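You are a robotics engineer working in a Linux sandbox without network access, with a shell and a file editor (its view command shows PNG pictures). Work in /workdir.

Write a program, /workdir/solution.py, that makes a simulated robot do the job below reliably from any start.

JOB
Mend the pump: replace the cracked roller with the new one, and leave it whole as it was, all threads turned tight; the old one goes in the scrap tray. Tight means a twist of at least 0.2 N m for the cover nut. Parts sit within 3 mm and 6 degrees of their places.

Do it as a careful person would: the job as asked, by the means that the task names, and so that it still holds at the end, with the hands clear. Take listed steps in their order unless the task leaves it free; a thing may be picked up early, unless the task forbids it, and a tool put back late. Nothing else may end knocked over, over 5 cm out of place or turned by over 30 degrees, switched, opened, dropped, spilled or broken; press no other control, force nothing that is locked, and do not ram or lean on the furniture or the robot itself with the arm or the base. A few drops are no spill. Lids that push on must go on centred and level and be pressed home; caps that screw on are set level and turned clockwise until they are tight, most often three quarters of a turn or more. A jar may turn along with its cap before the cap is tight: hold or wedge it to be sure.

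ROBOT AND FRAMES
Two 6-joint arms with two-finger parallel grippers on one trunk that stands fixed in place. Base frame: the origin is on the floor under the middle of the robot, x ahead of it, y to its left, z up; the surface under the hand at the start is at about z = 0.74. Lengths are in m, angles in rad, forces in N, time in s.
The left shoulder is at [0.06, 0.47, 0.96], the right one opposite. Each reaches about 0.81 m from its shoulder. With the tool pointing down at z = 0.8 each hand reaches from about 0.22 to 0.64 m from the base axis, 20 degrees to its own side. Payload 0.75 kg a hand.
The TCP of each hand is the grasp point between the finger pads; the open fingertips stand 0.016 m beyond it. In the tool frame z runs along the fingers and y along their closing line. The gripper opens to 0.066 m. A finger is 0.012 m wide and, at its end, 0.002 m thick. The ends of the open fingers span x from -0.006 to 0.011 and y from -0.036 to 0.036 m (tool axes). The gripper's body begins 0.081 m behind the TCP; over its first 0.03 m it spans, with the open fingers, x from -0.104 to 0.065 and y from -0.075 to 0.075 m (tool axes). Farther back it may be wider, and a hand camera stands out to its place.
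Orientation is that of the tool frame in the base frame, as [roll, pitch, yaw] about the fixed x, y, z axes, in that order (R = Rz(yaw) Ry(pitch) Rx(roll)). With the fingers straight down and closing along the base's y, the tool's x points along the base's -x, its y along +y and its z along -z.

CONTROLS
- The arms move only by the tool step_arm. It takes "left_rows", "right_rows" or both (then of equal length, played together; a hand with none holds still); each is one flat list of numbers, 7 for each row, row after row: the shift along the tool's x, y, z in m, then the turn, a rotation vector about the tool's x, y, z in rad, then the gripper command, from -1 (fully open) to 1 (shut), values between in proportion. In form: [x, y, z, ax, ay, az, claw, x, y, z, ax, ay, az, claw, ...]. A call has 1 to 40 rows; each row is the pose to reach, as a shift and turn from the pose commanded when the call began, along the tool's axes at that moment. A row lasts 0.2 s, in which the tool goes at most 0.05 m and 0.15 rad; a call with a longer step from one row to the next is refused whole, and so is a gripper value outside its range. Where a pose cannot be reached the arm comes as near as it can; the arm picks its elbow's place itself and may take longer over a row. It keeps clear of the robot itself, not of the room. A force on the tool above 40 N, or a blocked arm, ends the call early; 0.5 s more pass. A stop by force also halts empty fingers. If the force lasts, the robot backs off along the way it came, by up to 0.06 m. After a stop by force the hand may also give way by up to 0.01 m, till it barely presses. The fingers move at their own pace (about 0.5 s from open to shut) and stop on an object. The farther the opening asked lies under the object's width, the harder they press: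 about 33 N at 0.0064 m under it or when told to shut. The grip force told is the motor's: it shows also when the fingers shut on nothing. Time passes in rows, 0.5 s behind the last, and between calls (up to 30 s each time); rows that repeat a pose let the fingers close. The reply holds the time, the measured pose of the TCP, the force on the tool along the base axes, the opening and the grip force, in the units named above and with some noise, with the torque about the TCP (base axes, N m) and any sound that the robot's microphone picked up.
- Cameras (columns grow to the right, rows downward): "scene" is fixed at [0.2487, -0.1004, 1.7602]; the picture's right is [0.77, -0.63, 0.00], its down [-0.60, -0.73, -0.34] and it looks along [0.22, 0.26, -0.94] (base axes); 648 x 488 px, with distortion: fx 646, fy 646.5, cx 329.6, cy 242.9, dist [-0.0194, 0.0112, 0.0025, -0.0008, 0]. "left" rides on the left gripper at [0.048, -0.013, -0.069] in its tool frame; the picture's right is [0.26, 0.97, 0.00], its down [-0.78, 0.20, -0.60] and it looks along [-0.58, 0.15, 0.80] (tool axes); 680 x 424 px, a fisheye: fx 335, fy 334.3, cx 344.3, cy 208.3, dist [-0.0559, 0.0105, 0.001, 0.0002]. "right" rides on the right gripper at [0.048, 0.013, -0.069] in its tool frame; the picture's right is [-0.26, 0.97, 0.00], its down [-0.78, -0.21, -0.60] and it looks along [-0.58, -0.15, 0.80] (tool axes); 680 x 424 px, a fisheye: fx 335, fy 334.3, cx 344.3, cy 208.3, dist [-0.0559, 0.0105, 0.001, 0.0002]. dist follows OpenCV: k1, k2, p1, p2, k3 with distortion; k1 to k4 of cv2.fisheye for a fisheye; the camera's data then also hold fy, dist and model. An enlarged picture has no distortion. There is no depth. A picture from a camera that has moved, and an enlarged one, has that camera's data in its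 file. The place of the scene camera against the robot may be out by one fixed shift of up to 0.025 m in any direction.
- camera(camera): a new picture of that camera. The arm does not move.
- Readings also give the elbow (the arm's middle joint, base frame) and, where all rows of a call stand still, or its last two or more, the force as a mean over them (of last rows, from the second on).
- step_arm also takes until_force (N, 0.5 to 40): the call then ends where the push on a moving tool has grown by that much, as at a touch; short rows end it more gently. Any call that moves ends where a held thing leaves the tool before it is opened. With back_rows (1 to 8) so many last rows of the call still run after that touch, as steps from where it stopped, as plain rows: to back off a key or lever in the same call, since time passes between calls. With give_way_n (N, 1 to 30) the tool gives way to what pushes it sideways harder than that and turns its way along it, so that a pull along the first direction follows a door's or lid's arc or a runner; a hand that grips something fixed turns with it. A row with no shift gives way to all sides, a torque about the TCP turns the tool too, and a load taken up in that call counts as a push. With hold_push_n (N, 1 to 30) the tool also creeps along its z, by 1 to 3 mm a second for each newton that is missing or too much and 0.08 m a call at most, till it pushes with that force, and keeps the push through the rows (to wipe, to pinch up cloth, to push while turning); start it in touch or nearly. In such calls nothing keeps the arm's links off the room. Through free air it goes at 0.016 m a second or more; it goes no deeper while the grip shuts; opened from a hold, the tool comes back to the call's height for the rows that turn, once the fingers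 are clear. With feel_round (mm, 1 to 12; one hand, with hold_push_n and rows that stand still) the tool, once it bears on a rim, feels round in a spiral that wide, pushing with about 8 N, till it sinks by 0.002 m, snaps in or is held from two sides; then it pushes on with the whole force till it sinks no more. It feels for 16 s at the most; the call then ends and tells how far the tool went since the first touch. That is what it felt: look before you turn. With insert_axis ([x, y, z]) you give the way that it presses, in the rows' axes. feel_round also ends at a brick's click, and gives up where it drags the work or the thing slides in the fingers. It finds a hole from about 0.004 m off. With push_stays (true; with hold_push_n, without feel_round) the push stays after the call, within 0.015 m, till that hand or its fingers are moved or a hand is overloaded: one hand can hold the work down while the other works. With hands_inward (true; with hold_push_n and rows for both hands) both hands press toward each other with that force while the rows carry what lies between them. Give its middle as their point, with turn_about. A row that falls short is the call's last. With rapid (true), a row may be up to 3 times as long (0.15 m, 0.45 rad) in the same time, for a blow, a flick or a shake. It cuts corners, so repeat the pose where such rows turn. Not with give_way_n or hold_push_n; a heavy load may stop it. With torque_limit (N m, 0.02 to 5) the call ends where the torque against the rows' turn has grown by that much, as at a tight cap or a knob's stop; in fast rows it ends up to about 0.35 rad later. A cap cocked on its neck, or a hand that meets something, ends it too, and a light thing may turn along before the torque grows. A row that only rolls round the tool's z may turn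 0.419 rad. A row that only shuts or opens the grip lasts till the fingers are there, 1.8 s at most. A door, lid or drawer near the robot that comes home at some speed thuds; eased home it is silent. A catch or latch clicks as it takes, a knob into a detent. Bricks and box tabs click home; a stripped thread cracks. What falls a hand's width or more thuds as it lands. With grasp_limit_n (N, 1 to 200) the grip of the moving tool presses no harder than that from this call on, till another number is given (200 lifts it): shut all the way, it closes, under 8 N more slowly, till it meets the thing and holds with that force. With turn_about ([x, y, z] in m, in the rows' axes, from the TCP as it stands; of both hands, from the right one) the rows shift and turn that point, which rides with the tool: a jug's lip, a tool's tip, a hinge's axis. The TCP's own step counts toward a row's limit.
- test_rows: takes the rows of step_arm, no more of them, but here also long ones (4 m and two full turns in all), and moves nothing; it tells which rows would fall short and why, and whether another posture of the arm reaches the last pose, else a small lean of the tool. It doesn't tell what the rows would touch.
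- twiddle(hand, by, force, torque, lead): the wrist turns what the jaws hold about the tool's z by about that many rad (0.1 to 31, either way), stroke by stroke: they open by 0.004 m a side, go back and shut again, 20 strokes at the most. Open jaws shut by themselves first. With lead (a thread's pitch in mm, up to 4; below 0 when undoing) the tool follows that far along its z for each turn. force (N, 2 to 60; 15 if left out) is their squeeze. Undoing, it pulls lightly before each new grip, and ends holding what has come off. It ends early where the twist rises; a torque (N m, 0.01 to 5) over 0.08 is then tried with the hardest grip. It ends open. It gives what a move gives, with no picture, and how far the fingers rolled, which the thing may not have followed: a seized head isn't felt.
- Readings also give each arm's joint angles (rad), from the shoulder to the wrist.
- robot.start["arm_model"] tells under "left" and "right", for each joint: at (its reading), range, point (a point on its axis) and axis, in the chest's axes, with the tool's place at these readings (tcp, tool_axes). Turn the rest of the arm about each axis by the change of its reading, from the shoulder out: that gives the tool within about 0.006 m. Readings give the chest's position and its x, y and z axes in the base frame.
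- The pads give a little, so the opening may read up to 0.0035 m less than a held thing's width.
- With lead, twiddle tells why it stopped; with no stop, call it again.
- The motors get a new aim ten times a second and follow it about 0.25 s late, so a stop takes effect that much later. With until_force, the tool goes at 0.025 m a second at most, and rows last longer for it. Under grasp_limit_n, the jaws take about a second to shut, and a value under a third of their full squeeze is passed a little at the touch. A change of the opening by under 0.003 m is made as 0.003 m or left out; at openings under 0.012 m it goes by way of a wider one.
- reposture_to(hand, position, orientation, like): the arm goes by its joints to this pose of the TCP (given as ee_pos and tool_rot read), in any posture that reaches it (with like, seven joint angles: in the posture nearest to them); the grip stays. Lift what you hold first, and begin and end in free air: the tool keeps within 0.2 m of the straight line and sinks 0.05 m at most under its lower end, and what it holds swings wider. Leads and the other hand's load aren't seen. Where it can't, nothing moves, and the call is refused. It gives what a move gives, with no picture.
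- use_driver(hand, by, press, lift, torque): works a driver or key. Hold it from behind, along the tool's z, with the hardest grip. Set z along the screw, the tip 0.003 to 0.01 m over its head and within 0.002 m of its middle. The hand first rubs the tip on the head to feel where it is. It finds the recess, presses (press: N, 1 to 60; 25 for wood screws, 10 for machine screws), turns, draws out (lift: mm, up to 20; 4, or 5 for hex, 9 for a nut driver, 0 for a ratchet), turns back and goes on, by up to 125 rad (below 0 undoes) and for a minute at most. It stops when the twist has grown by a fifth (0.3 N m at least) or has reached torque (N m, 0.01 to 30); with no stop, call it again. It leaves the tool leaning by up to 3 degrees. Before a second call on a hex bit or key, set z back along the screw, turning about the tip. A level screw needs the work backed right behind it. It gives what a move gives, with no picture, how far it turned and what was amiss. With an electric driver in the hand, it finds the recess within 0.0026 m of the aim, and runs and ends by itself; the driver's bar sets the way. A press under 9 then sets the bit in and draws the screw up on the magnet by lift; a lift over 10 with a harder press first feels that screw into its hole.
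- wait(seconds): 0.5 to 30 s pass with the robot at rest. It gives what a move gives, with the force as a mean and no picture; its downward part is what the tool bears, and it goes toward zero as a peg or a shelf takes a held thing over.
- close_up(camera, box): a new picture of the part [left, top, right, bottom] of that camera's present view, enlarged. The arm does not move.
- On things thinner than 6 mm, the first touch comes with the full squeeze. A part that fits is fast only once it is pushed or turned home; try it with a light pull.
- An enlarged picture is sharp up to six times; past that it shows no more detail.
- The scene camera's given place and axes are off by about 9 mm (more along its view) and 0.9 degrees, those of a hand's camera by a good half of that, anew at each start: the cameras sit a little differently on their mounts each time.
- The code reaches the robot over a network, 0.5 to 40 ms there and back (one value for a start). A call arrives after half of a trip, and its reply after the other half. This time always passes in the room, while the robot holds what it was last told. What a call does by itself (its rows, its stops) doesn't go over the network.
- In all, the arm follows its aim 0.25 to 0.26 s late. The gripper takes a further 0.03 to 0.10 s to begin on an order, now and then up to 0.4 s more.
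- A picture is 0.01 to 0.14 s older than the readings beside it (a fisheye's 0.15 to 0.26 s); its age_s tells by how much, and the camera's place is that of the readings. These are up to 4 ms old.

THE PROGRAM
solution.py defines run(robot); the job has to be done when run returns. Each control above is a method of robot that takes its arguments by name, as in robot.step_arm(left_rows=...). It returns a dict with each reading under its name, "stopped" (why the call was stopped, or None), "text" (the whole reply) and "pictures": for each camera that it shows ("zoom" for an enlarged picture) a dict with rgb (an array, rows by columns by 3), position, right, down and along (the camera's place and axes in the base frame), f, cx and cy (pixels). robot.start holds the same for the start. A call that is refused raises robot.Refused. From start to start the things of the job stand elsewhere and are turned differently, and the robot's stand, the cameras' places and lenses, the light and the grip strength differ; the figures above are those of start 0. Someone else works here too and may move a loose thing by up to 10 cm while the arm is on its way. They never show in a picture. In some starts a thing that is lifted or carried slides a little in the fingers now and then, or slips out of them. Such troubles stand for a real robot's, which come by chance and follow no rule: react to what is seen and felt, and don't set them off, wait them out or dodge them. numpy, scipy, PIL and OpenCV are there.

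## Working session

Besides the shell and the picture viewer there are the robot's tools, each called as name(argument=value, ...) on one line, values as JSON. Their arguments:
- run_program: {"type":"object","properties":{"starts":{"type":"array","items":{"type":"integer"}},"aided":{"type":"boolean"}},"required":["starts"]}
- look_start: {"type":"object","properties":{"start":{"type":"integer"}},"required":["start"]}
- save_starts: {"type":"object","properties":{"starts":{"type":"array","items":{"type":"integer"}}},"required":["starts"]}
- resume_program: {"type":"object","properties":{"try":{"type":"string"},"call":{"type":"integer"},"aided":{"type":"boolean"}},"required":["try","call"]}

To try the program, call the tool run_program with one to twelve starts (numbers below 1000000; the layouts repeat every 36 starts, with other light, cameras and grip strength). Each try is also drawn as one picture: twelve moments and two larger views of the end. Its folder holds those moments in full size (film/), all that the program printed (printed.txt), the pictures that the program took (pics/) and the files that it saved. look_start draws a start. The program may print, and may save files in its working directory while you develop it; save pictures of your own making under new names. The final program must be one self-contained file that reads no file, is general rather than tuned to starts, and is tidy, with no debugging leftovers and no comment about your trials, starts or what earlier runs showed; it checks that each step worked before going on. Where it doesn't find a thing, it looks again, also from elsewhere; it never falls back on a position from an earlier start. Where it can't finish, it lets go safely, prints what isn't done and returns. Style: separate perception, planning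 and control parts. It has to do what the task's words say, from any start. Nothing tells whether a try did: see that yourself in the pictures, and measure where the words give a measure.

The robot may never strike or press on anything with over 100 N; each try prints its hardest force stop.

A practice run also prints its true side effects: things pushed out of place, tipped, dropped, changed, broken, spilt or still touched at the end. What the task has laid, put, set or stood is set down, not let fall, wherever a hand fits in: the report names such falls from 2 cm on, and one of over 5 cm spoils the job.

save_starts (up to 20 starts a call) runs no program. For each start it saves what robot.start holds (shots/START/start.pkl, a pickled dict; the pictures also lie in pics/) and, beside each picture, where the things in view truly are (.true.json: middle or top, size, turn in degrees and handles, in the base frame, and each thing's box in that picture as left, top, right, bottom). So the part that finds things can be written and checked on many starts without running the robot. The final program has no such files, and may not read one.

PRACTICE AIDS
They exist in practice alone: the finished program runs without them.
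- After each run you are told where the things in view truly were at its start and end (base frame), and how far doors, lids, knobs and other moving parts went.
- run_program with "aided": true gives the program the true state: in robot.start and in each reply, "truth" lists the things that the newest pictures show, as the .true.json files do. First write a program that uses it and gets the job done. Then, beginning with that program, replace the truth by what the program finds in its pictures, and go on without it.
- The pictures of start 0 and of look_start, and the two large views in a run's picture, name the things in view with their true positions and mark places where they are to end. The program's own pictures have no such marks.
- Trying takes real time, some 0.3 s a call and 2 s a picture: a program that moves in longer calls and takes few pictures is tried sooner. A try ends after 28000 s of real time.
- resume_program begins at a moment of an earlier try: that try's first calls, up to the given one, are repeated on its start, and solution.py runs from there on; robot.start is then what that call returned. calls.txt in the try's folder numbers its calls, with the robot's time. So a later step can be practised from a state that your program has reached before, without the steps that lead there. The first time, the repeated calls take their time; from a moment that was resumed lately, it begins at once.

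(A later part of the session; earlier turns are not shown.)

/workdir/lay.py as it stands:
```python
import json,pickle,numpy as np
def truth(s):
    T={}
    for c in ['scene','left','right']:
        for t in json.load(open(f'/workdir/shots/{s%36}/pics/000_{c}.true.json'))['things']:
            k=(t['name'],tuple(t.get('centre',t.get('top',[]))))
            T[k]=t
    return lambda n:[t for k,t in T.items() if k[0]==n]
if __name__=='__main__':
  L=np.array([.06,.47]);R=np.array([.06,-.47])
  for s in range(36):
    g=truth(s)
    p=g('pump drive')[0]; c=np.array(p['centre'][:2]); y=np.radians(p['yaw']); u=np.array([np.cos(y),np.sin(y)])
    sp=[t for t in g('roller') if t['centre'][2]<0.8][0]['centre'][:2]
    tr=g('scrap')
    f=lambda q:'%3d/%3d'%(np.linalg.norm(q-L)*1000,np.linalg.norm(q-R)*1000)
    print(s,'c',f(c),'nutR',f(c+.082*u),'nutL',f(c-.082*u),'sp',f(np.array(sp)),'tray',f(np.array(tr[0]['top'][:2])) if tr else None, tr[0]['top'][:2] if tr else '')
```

View /workdir/m.png

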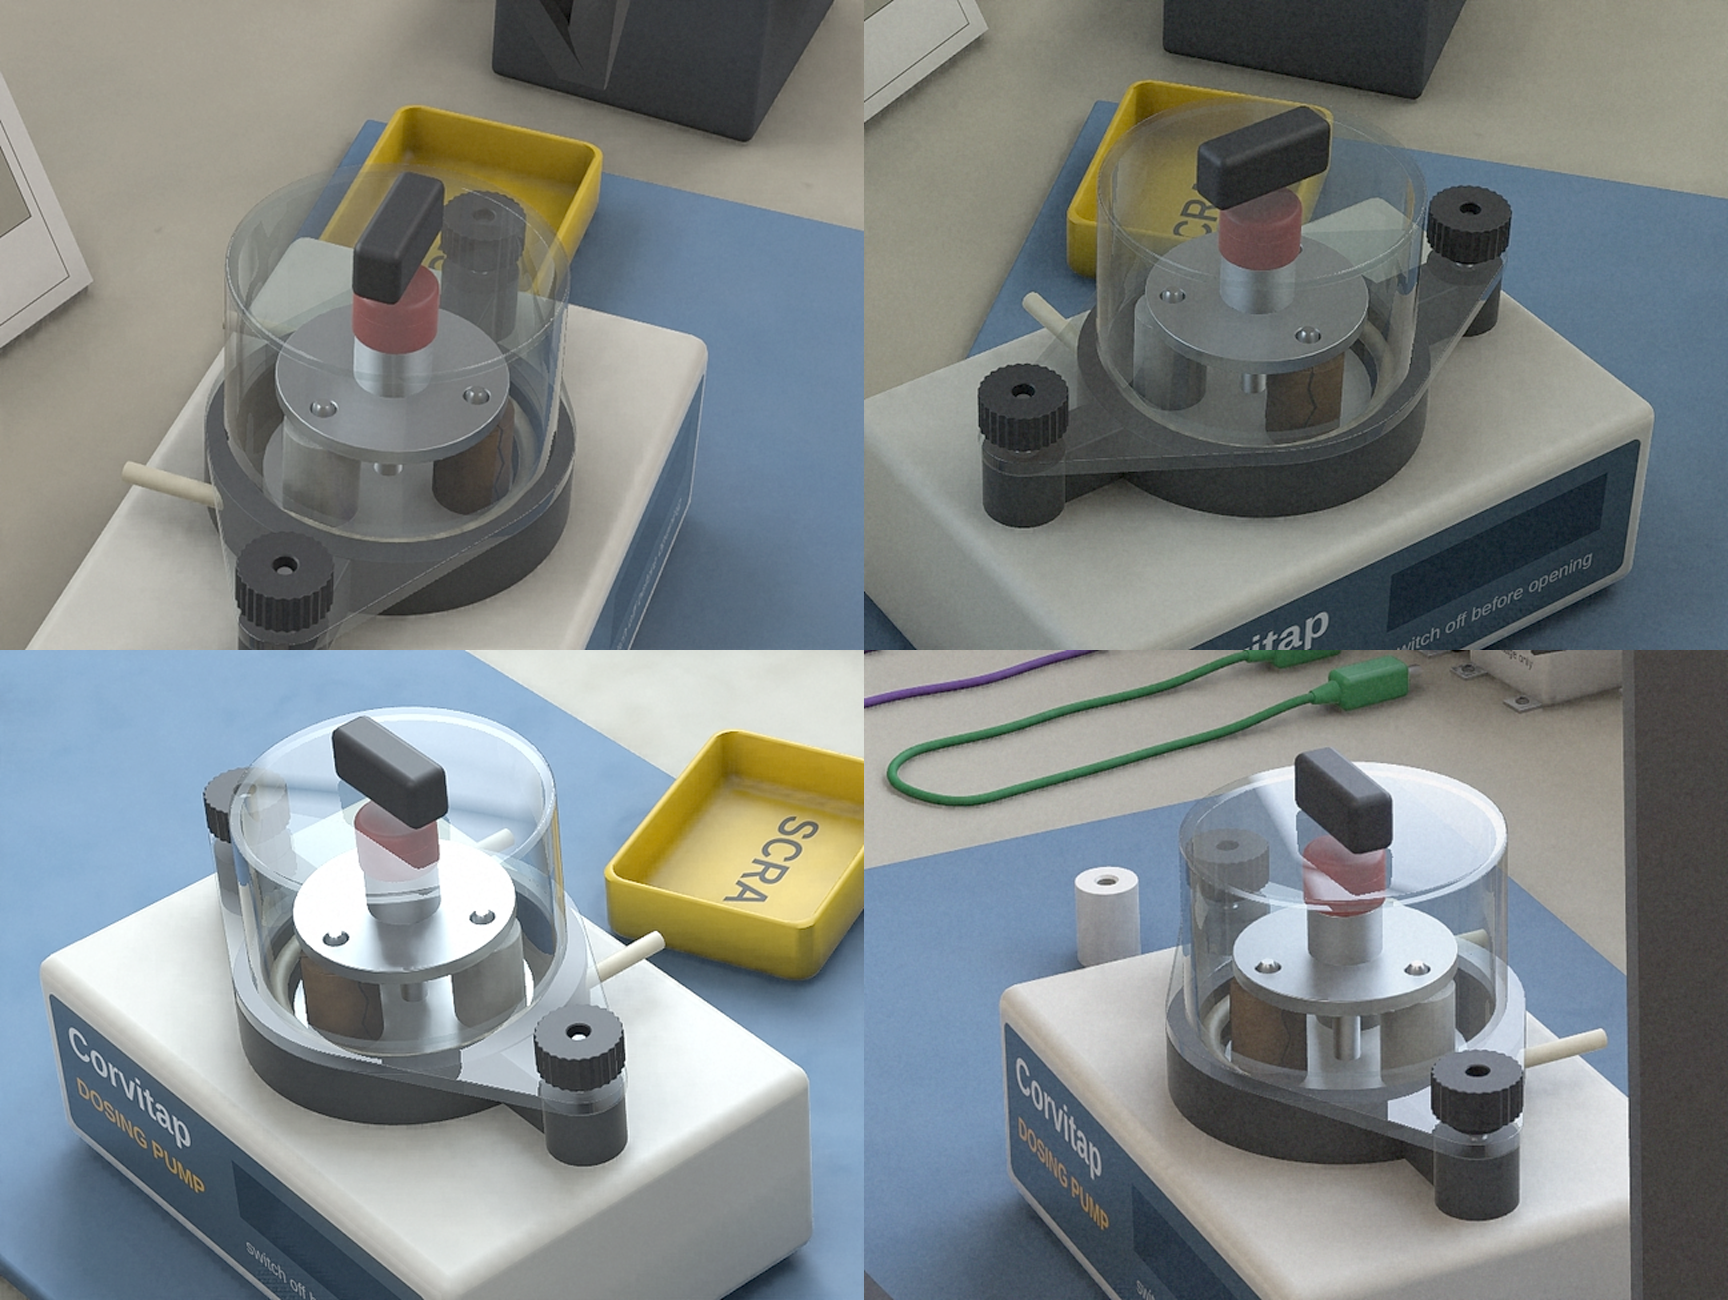

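```bash
cd /workdir; cat > mont.py <<'E'
import sys,cv2,numpy as np
def mont(ims,cols,w=None,out='/workdir/m.png'):
    ims=[cv2.imread(i) if isinstance(i,str) else i for i in ims]
    if w: ims=[cv2.resize(i,(w,int(i.shape[0]*w/i.shape[1])),interpolation=cv2.INTER_AREA if w<i.shape[1] else cv2.INTER_CUBIC) for i in ims]
    rows=[]
    for k in range(0,len(ims),cols):
        r=ims[k:k+cols];H=max(i.shape[0] for i in r)
        rows.append(np.hstack([np.pad(i,((0,H-i.shape[0]),(0,0),(0,0))) for i in r]))
    W=max(r.shape[1] for r in rows)
    cv2.imwrite(out,np.vstack([np.pad(r,((0,0),(0,W-r.shape[1]),(0,0))) for r in rows]))
if __name__=='__main__':
    mont(sys.argv[3:],int(sys.argv[1]),int(sys.argv[2]) or None)
E
cd runs/005_start0/pics; python3 /workdir/mont.py 2 0 045_left.png 050_left.png 046_zoom.png 047_zoom.png
```

```text
(no output)
```

View /workdir/m.png

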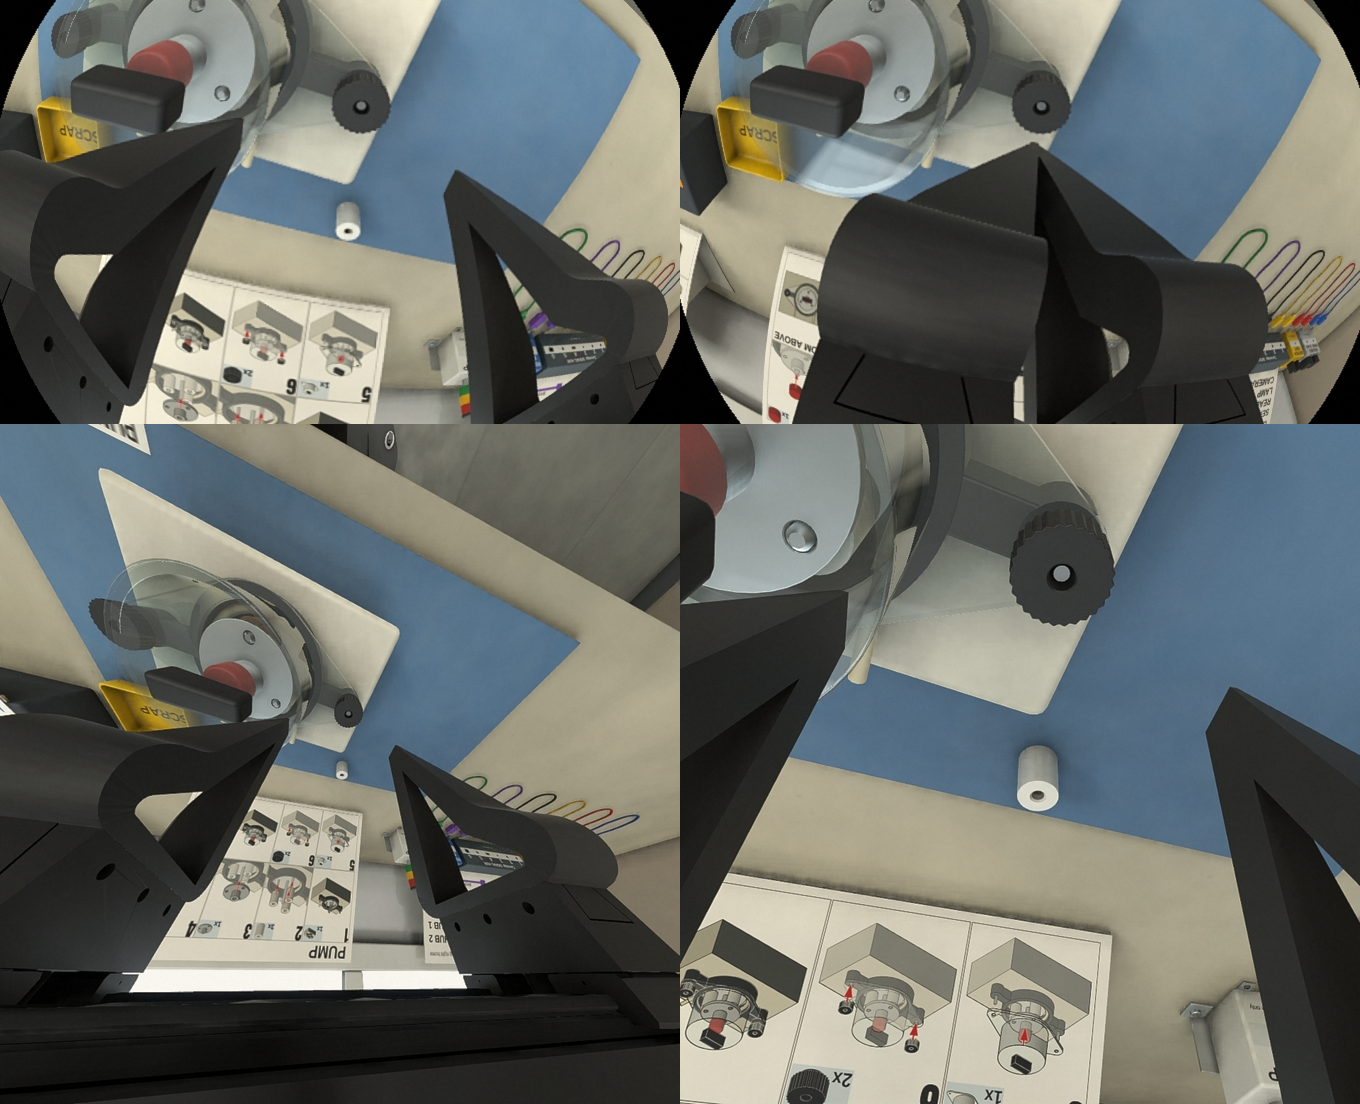

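```bash
mkdir -p /workdir/dev; cd /workdir
cat > solution.py <<'E'
import numpy as np, time, pickle
from scipy.spatial.transform import Rotation as Rot
LOG=[]
class Hand:
    def __init__(s,robot,name):
        s.robot=robot;s.name=name;s.take(robot.start);s.cp=s.p.copy();s.cR=s.R.copy();s.grip=-1
    def take(s,r):
        s.r=r;s.p=np.array(r[s.name+'_ee_pos']);s.R=Rot.from_euler('xyz',r[s.name+'_tool_rot']).as_matrix()
    def go(s,p,R,step=0.03,hold=0,**k):
        d=s.cR.T@(p-s.cp);w=Rot.from_matrix(s.cR.T@R).as_rotvec()
        n=int(max(1,np.ceil(np.linalg.norm(d)/step),np.ceil(np.linalg.norm(w)/0.13)))
        rows=[]
        for i in list(range(1,n+1))+[n]*hold: rows+=list(d*i/n)+list(w*i/n)+[s.grip]
        t=time.time()
        r=s.robot.step_arm(**{s.name+'_rows':[float(x) for x in rows]},**k);s.take(r);s.cp=np.array(p);s.cR=R
        r.pop('truth',None)
        LOG.append(('go',s.name,s.cp,s.cR,r,time.time()-t))
    def pic(s,half=250,cy=208):
        t=time.time()
        r=s.robot.close_up(camera=s.name,box=[344-half,cy-60,344+half,cy+60])
        LOG.append(('pic',s.name,s.r,r['pictures']['zoom'],time.time()-t))
def run(robot):
    h=Hand(robot,'left');g=Hand(robot,'right')
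    LOG.append(('start',{k:v for k,v in robot.start.items() if k!='pictures'}))
    t=[t for t in robot.start['truth'] if t['name']=='pump drive'][0]
    c=np.array(t['centre'][:2]+[0]);yaw=np.radians(t['yaw']+90)
    D=np.diag([-1.,1,-1]);Z=lambda a:Rot.from_euler('z',a).as_matrix()
    g.go(np.array([.3,-.35,1.08]),D)
    def at(dx,dy,z,a,tilt=0):
        R=Z(yaw+np.radians(a))@Rot.from_euler('y',np.radians(tilt)).as_matrix()@D
        h.go(c+Z(yaw)@[dx,dy,0]+[0,0,z],R,hold=4)
    at(0,0,1.08,0);h.pic()
    at(0,0,.97,0);h.pic()
    for gr in [-.3,.3,1]:
        h.grip=gr;at(0,0,.97,0);h.pic()
    h.grip=-1
    for a in [-90,-45,45,90]:
        at(0,0,.97,a);h.pic()
    at(0,.082,.96,0);h.pic()
    at(0,.082,.96,-90);h.pic()
    at(0,-.082,.96,-90);h.pic()
    at(0,-.082,.96,0);h.pic()
    at(-.1,0,.96,0);h.pic()
    at(0,.15,.96,-90);h.pic()
    at(0,.15,.88,-90);h.pic()
    at(0,.15,.98,-90)
    at(0,0,.97,0);h.pic()
    pickle.dump(LOG,open('log.pkl','wb'))
E
```

```text
(no output)
```

run_program(starts=[0,4,22], aided=true)

```text
start 0: the program ran to its end; ended at 54 s after 36 calls; force stops 0; side effects: none; picture: runs/006_start0/film.png
truly, at the start (base frame, m): pump drive middle [0.398, 0.117, 0.821], turned -95.0 degrees; roller middle [0.555, 0.234, 0.765], turned 161.0 degrees; roller middle [0.409, 0.094, 0.847], turned -95.0 degrees; roller plate middle [0.398, 0.117, 0.872], turned -95.0 degrees; pump cover middle [0.398, 0.117, 0.884], turned -95.0 degrees; shaft cap middle [0.398, 0.117, 0.891], turned -95.0 degrees; cover nut middle [0.406, 0.198, 0.858], turned -95.0 degrees; cover nut middle [0.391, 0.035, 0.858], turned -95.0 degrees; cracked roller middle [0.373, 0.119, 0.847], turned -95.0 degrees; scrap top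 [0.528, -0.071, 0.754], turned -92.0 degrees; blue kit board middle [0.435, 0.162, 0.745], turned -92.0 degrees; sample label middle [0.536, -0.235, 0.815], turned -90.0 degrees; scrap tray middle [0.528, -0.071, 0.763], turned -92.0 degrees; brown mailer left inner wall middle [0.415, -0.331, 0.741], turned to 0.0 degrees (shut 90.0, open 0.0); label feeder middle [0.571, -0.235, 0.777], turned -90.0 degrees
truly, at the end (base frame, m): pump drive middle [0.398, 0.117, 0.821], turned -95.0 degrees; roller middle [0.555, 0.234, 0.765], turned 161.0 degrees; roller middle [0.409, 0.094, 0.847], turned -95.0 degrees; roller plate middle [0.398, 0.117, 0.872], turned -95.0 degrees; pump cover middle [0.398, 0.117, 0.884], turned -95.0 degrees; shaft cap middle [0.398, 0.117, 0.891], turned -95.0 degrees; cover nut middle [0.406, 0.198, 0.858], turned -95.0 degrees; cover nut middle [0.391, 0.035, 0.858], turned -95.0 degrees; cracked roller middle [0.373, 0.119, 0.847], turned -95.0 degrees; scrap top [0.528, -0.071, 0.754], turned -92.0 degrees; blue kit board middle [0.435, 0.162, 0.745], turned -92.0 degrees; scrap tray middle [0.528, -0.071, 0.763], turned -92.0 degrees; brown mailer left front ear middle [0.318, -0.405, 0.741], turned to -0.0 degrees (shut 90.0, open 0.0); brown mailer left inner wall middle [0.415, -0.331, 0.741], turned to 0.0 degrees (shut 90.0, open 0.0); brown mailer left wall top middle [0.415, -0.365, 0.741], turned to 0.0 degrees (shut 90.0, open 0.0); brown mailer left outer wall middle [0.415, -0.4, 0.741], turned to 0.0 degrees (shut 90.0, open 0.0)
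truly, parts that move: brown mailer left inner wall turns from 90 (shut) to 0 (open) degrees: 0 at the start, 0 to 0 on the way, 0 at the end; brown mailer left front ear turns from 90 (shut) to 0 (open) degrees: -0 at the start, -0 to -0 on the way, -0 at the end; brown mailer left wall top turns from 90 (shut) to 0 (open) degrees: 0 at the start, 0 to 0 on the way, 0 at the end; brown mailer left outer wall turns from 90 (shut) to 0 (open) degrees: 0 at the start, 0 to 0 on the way, 0 at the end

start 4: the program ran to its end; ended at 55 s after 36 calls; force stops 0; side effects: none; picture: runs/006_start4/film.png
truly, at the start (base frame, m): pump drive middle [0.37, 0.197, 0.821], turned -99.0 degrees; roller middle [0.337, 0.4, 0.765], turned -132.0 degrees; roller middle [0.379, 0.174, 0.847], turned -99.0 degrees; roller middle [0.385, 0.216, 0.847], turned -99.0 degrees; roller plate middle [0.37, 0.197, 0.872], turned -99.0 degrees; pump cover middle [0.37, 0.197, 0.884], turned -99.0 degrees; shaft cap middle [0.37, 0.197, 0.891], turned -99.0 degrees; cover nut middle [0.382, 0.278, 0.858], turned -99.0 degrees; cover nut middle [0.357, 0.116, 0.858], turned -99.0 degrees; cracked roller middle [0.345, 0.201, 0.847], turned -99.0 degrees; scrap top [0.512, -0.025, 0.754], turned -92.0 degrees; sample label middle [0.436, -0.185, 0.815], turned -90.0 degrees; blue kit board middle [0.42, 0.209, 0.745], turned -92.0 degrees; label feeder middle [0.471, -0.185, 0.777], turned -90.0 degrees; scrap tray middle [0.512, -0.025, 0.763], turned -92.0 degrees; brown mailer left inner wall middle [0.315, -0.281, 0.741], turned to 0.0 degrees (shut 90.0, open 0.0)
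truly, at the end (base frame, m): pump drive middle [0.37, 0.197, 0.821], turned -99.0 degrees; roller middle [0.337, 0.4, 0.765], turned -132.0 degrees; roller middle [0.379, 0.174, 0.847], turned -99.0 degrees; roller middle [0.385, 0.216, 0.847], turned -99.0 degrees; roller plate middle [0.37, 0.197, 0.872], turned -99.0 degrees; pump cover middle [0.37, 0.197, 0.884], turned -99.0 degrees; shaft cap middle [0.37, 0.197, 0.891], turned -99.0 degrees; cover nut middle [0.382, 0.278, 0.858], turned -99.0 degrees; cover nut middle [0.357, 0.116, 0.858], turned -99.0 degrees; cracked roller middle [0.345, 0.201, 0.847], turned -99.0 degrees; scrap top [0.512, -0.025, 0.754], turned -92.0 degrees; blue kit board middle [0.42, 0.209, 0.745], turned -92.0 degrees; brown mailer left outer wall middle [0.315, -0.35, 0.741], turned to 0.0 degrees (shut 90.0, open 0.0); sample label middle [0.436, -0.185, 0.815], turned -90.0 degrees; brown mailer left wall top middle [0.315, -0.315, 0.741], turned to 0.0 degrees (shut 90.0, open 0.0); scrap tray middle [0.512, -0.025, 0.763], turned -92.0 degrees
truly, parts that move: brown mailer left inner wall turns from 90 (shut) to 0 (open) degrees: 0 at the start, 0 to 0 on the way, 0 at the end; brown mailer left outer wall turns from 90 (shut) to 0 (open) degrees: 0 at the start, 0 to 0 on the way, 0 at the end; brown mailer left wall top turns from 90 (shut) to 0 (open) degrees: 0 at the start, 0 to 0 on the way, 0 at the end

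start 22: the program ran to its end; ended at 54 s after 36 calls; force stops 0; side effects: none; picture: runs/006_start22/film.png
truly, at the start (base frame, m): pump drive middle [0.327, 0.134, 0.821], turned -91.0 degrees; roller middle [0.363, 0.324, 0.765], turned 21.0 degrees; roller middle [0.339, 0.112, 0.847], turned -91.0 degrees; roller middle [0.34, 0.156, 0.847], turned -91.0 degrees; roller plate middle [0.327, 0.134, 0.872], turned -91.0 degrees; pump cover middle [0.327, 0.134, 0.884], turned -91.0 degrees; shaft cap middle [0.327, 0.134, 0.891], turned -91.0 degrees; cover nut middle [0.329, 0.216, 0.858], turned -91.0 degrees; cover nut middle [0.325, 0.052, 0.858], turned -91.0 degrees; cracked roller middle [0.302, 0.135, 0.847], turned -91.0 degrees; scrap top [0.504, 0.099, 0.754], turned 22.0 degrees; blue kit board middle [0.385, 0.119, 0.745], turned -93.0 degrees; scrap tray middle [0.504, 0.099, 0.763], turned 22.0 degrees; sample label middle [0.436, -0.285, 0.815], turned -90.0 degrees; label feeder middle [0.471, -0.285, 0.777], turned -90.0 degrees
truly, at the end (base frame, m): pump drive middle [0.327, 0.134, 0.821], turned -91.0 degrees; roller middle [0.363, 0.324, 0.765], turned 21.0 degrees; roller middle [0.339, 0.112, 0.847], turned -91.0 degrees; roller middle [0.34, 0.156, 0.847], turned -91.0 degrees; roller plate middle [0.327, 0.134, 0.872], turned -91.0 degrees; pump cover middle [0.327, 0.134, 0.884], turned -91.0 degrees; shaft cap middle [0.327, 0.134, 0.891], turned -91.0 degrees; cover nut middle [0.329, 0.216, 0.858], turned -91.0 degrees; cover nut middle [0.325, 0.052, 0.858], turned -91.0 degrees; cracked roller middle [0.302, 0.135, 0.847], turned -91.0 degrees; scrap top [0.504, 0.099, 0.754], turned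 22.0 degrees; blue kit board middle [0.385, 0.119, 0.745], turned -93.0 degrees; scrap tray middle [0.504, 0.099, 0.763], turned 22.0 degrees; sample label middle [0.436, -0.285, 0.815], turned -90.0 degrees; brown mailer left inner wall middle [0.315, -0.381, 0.741], turned to 0.0 degrees (shut 90.0, open 0.0); brown mailer left wall top middle [0.315, -0.415, 0.741], turned to 0.0 degrees (shut 90.0, open 0.0)
truly, parts that move: brown mailer left inner wall turns from 90 (shut) to 0 (open) degrees: 0 at the start, 0 to 0 on the way, 0 at the end; brown mailer left wall top turns from 90 (shut) to 0 (open) degrees: 0 at the start, 0 to 0 on the way, 0 at the end; brown mailer left outer wall turns from 90 (shut) to 0 (open) degrees: 0 at the start, 0 to 0 on the way, 0 at the end
```

```bash
cd /workdir; ls runs/006*; ls -la --time-style=full-iso runs/006*/log.pkl
```

```text
runs/006_start0:
calls.txt
film
film.png
log.pkl
pics
printed.txt
solution.py

runs/006_start22:
calls.txt
film
film.png
log.pkl
pics
printed.txt
solution.py

runs/006_start4:
calls.txt
film
film.png
log.pkl
pics
printed.txt
solution.py
-rw-r--r-- 1 agent agent 23635882 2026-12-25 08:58:10.606038366 +0000 runs/006_start0/log.pkl
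-rw-r--r-- 1 agent agent 23635879 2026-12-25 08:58:10.582038367 +0000 runs/006_start22/log.pkl
-rw-r--r-- 1 agent agent 23636198 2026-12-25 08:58:13.030038263 +0000 runs/006_start4/log.pkl
```

```bash
cd /workdir; python3 - <<'E'
import pickle,numpy as np,cv2
from mont import mont
L=pickle.load(open('runs/006_start0/log.pkl','rb'))
P=[l for l in L if l[0]=='pic']
print([round(p[4],1) for p in P],[p[3]['f'] for p in P][:2])
mont([np.ascontiguousarray(P[i][3]['rgb'][:,:,::-1]) for i in [1,3,5,10,13,15]],3,600)
E
```

```text
[1.9, 2.0, 1.5, 1.4, 1.9, 1.9, 2.0, 1.6, 2.1, 1.6, 2.2, 1.6, 2.1, 1.5, 1.9, 1.5, 2.0] [345.2, 345.2]
```

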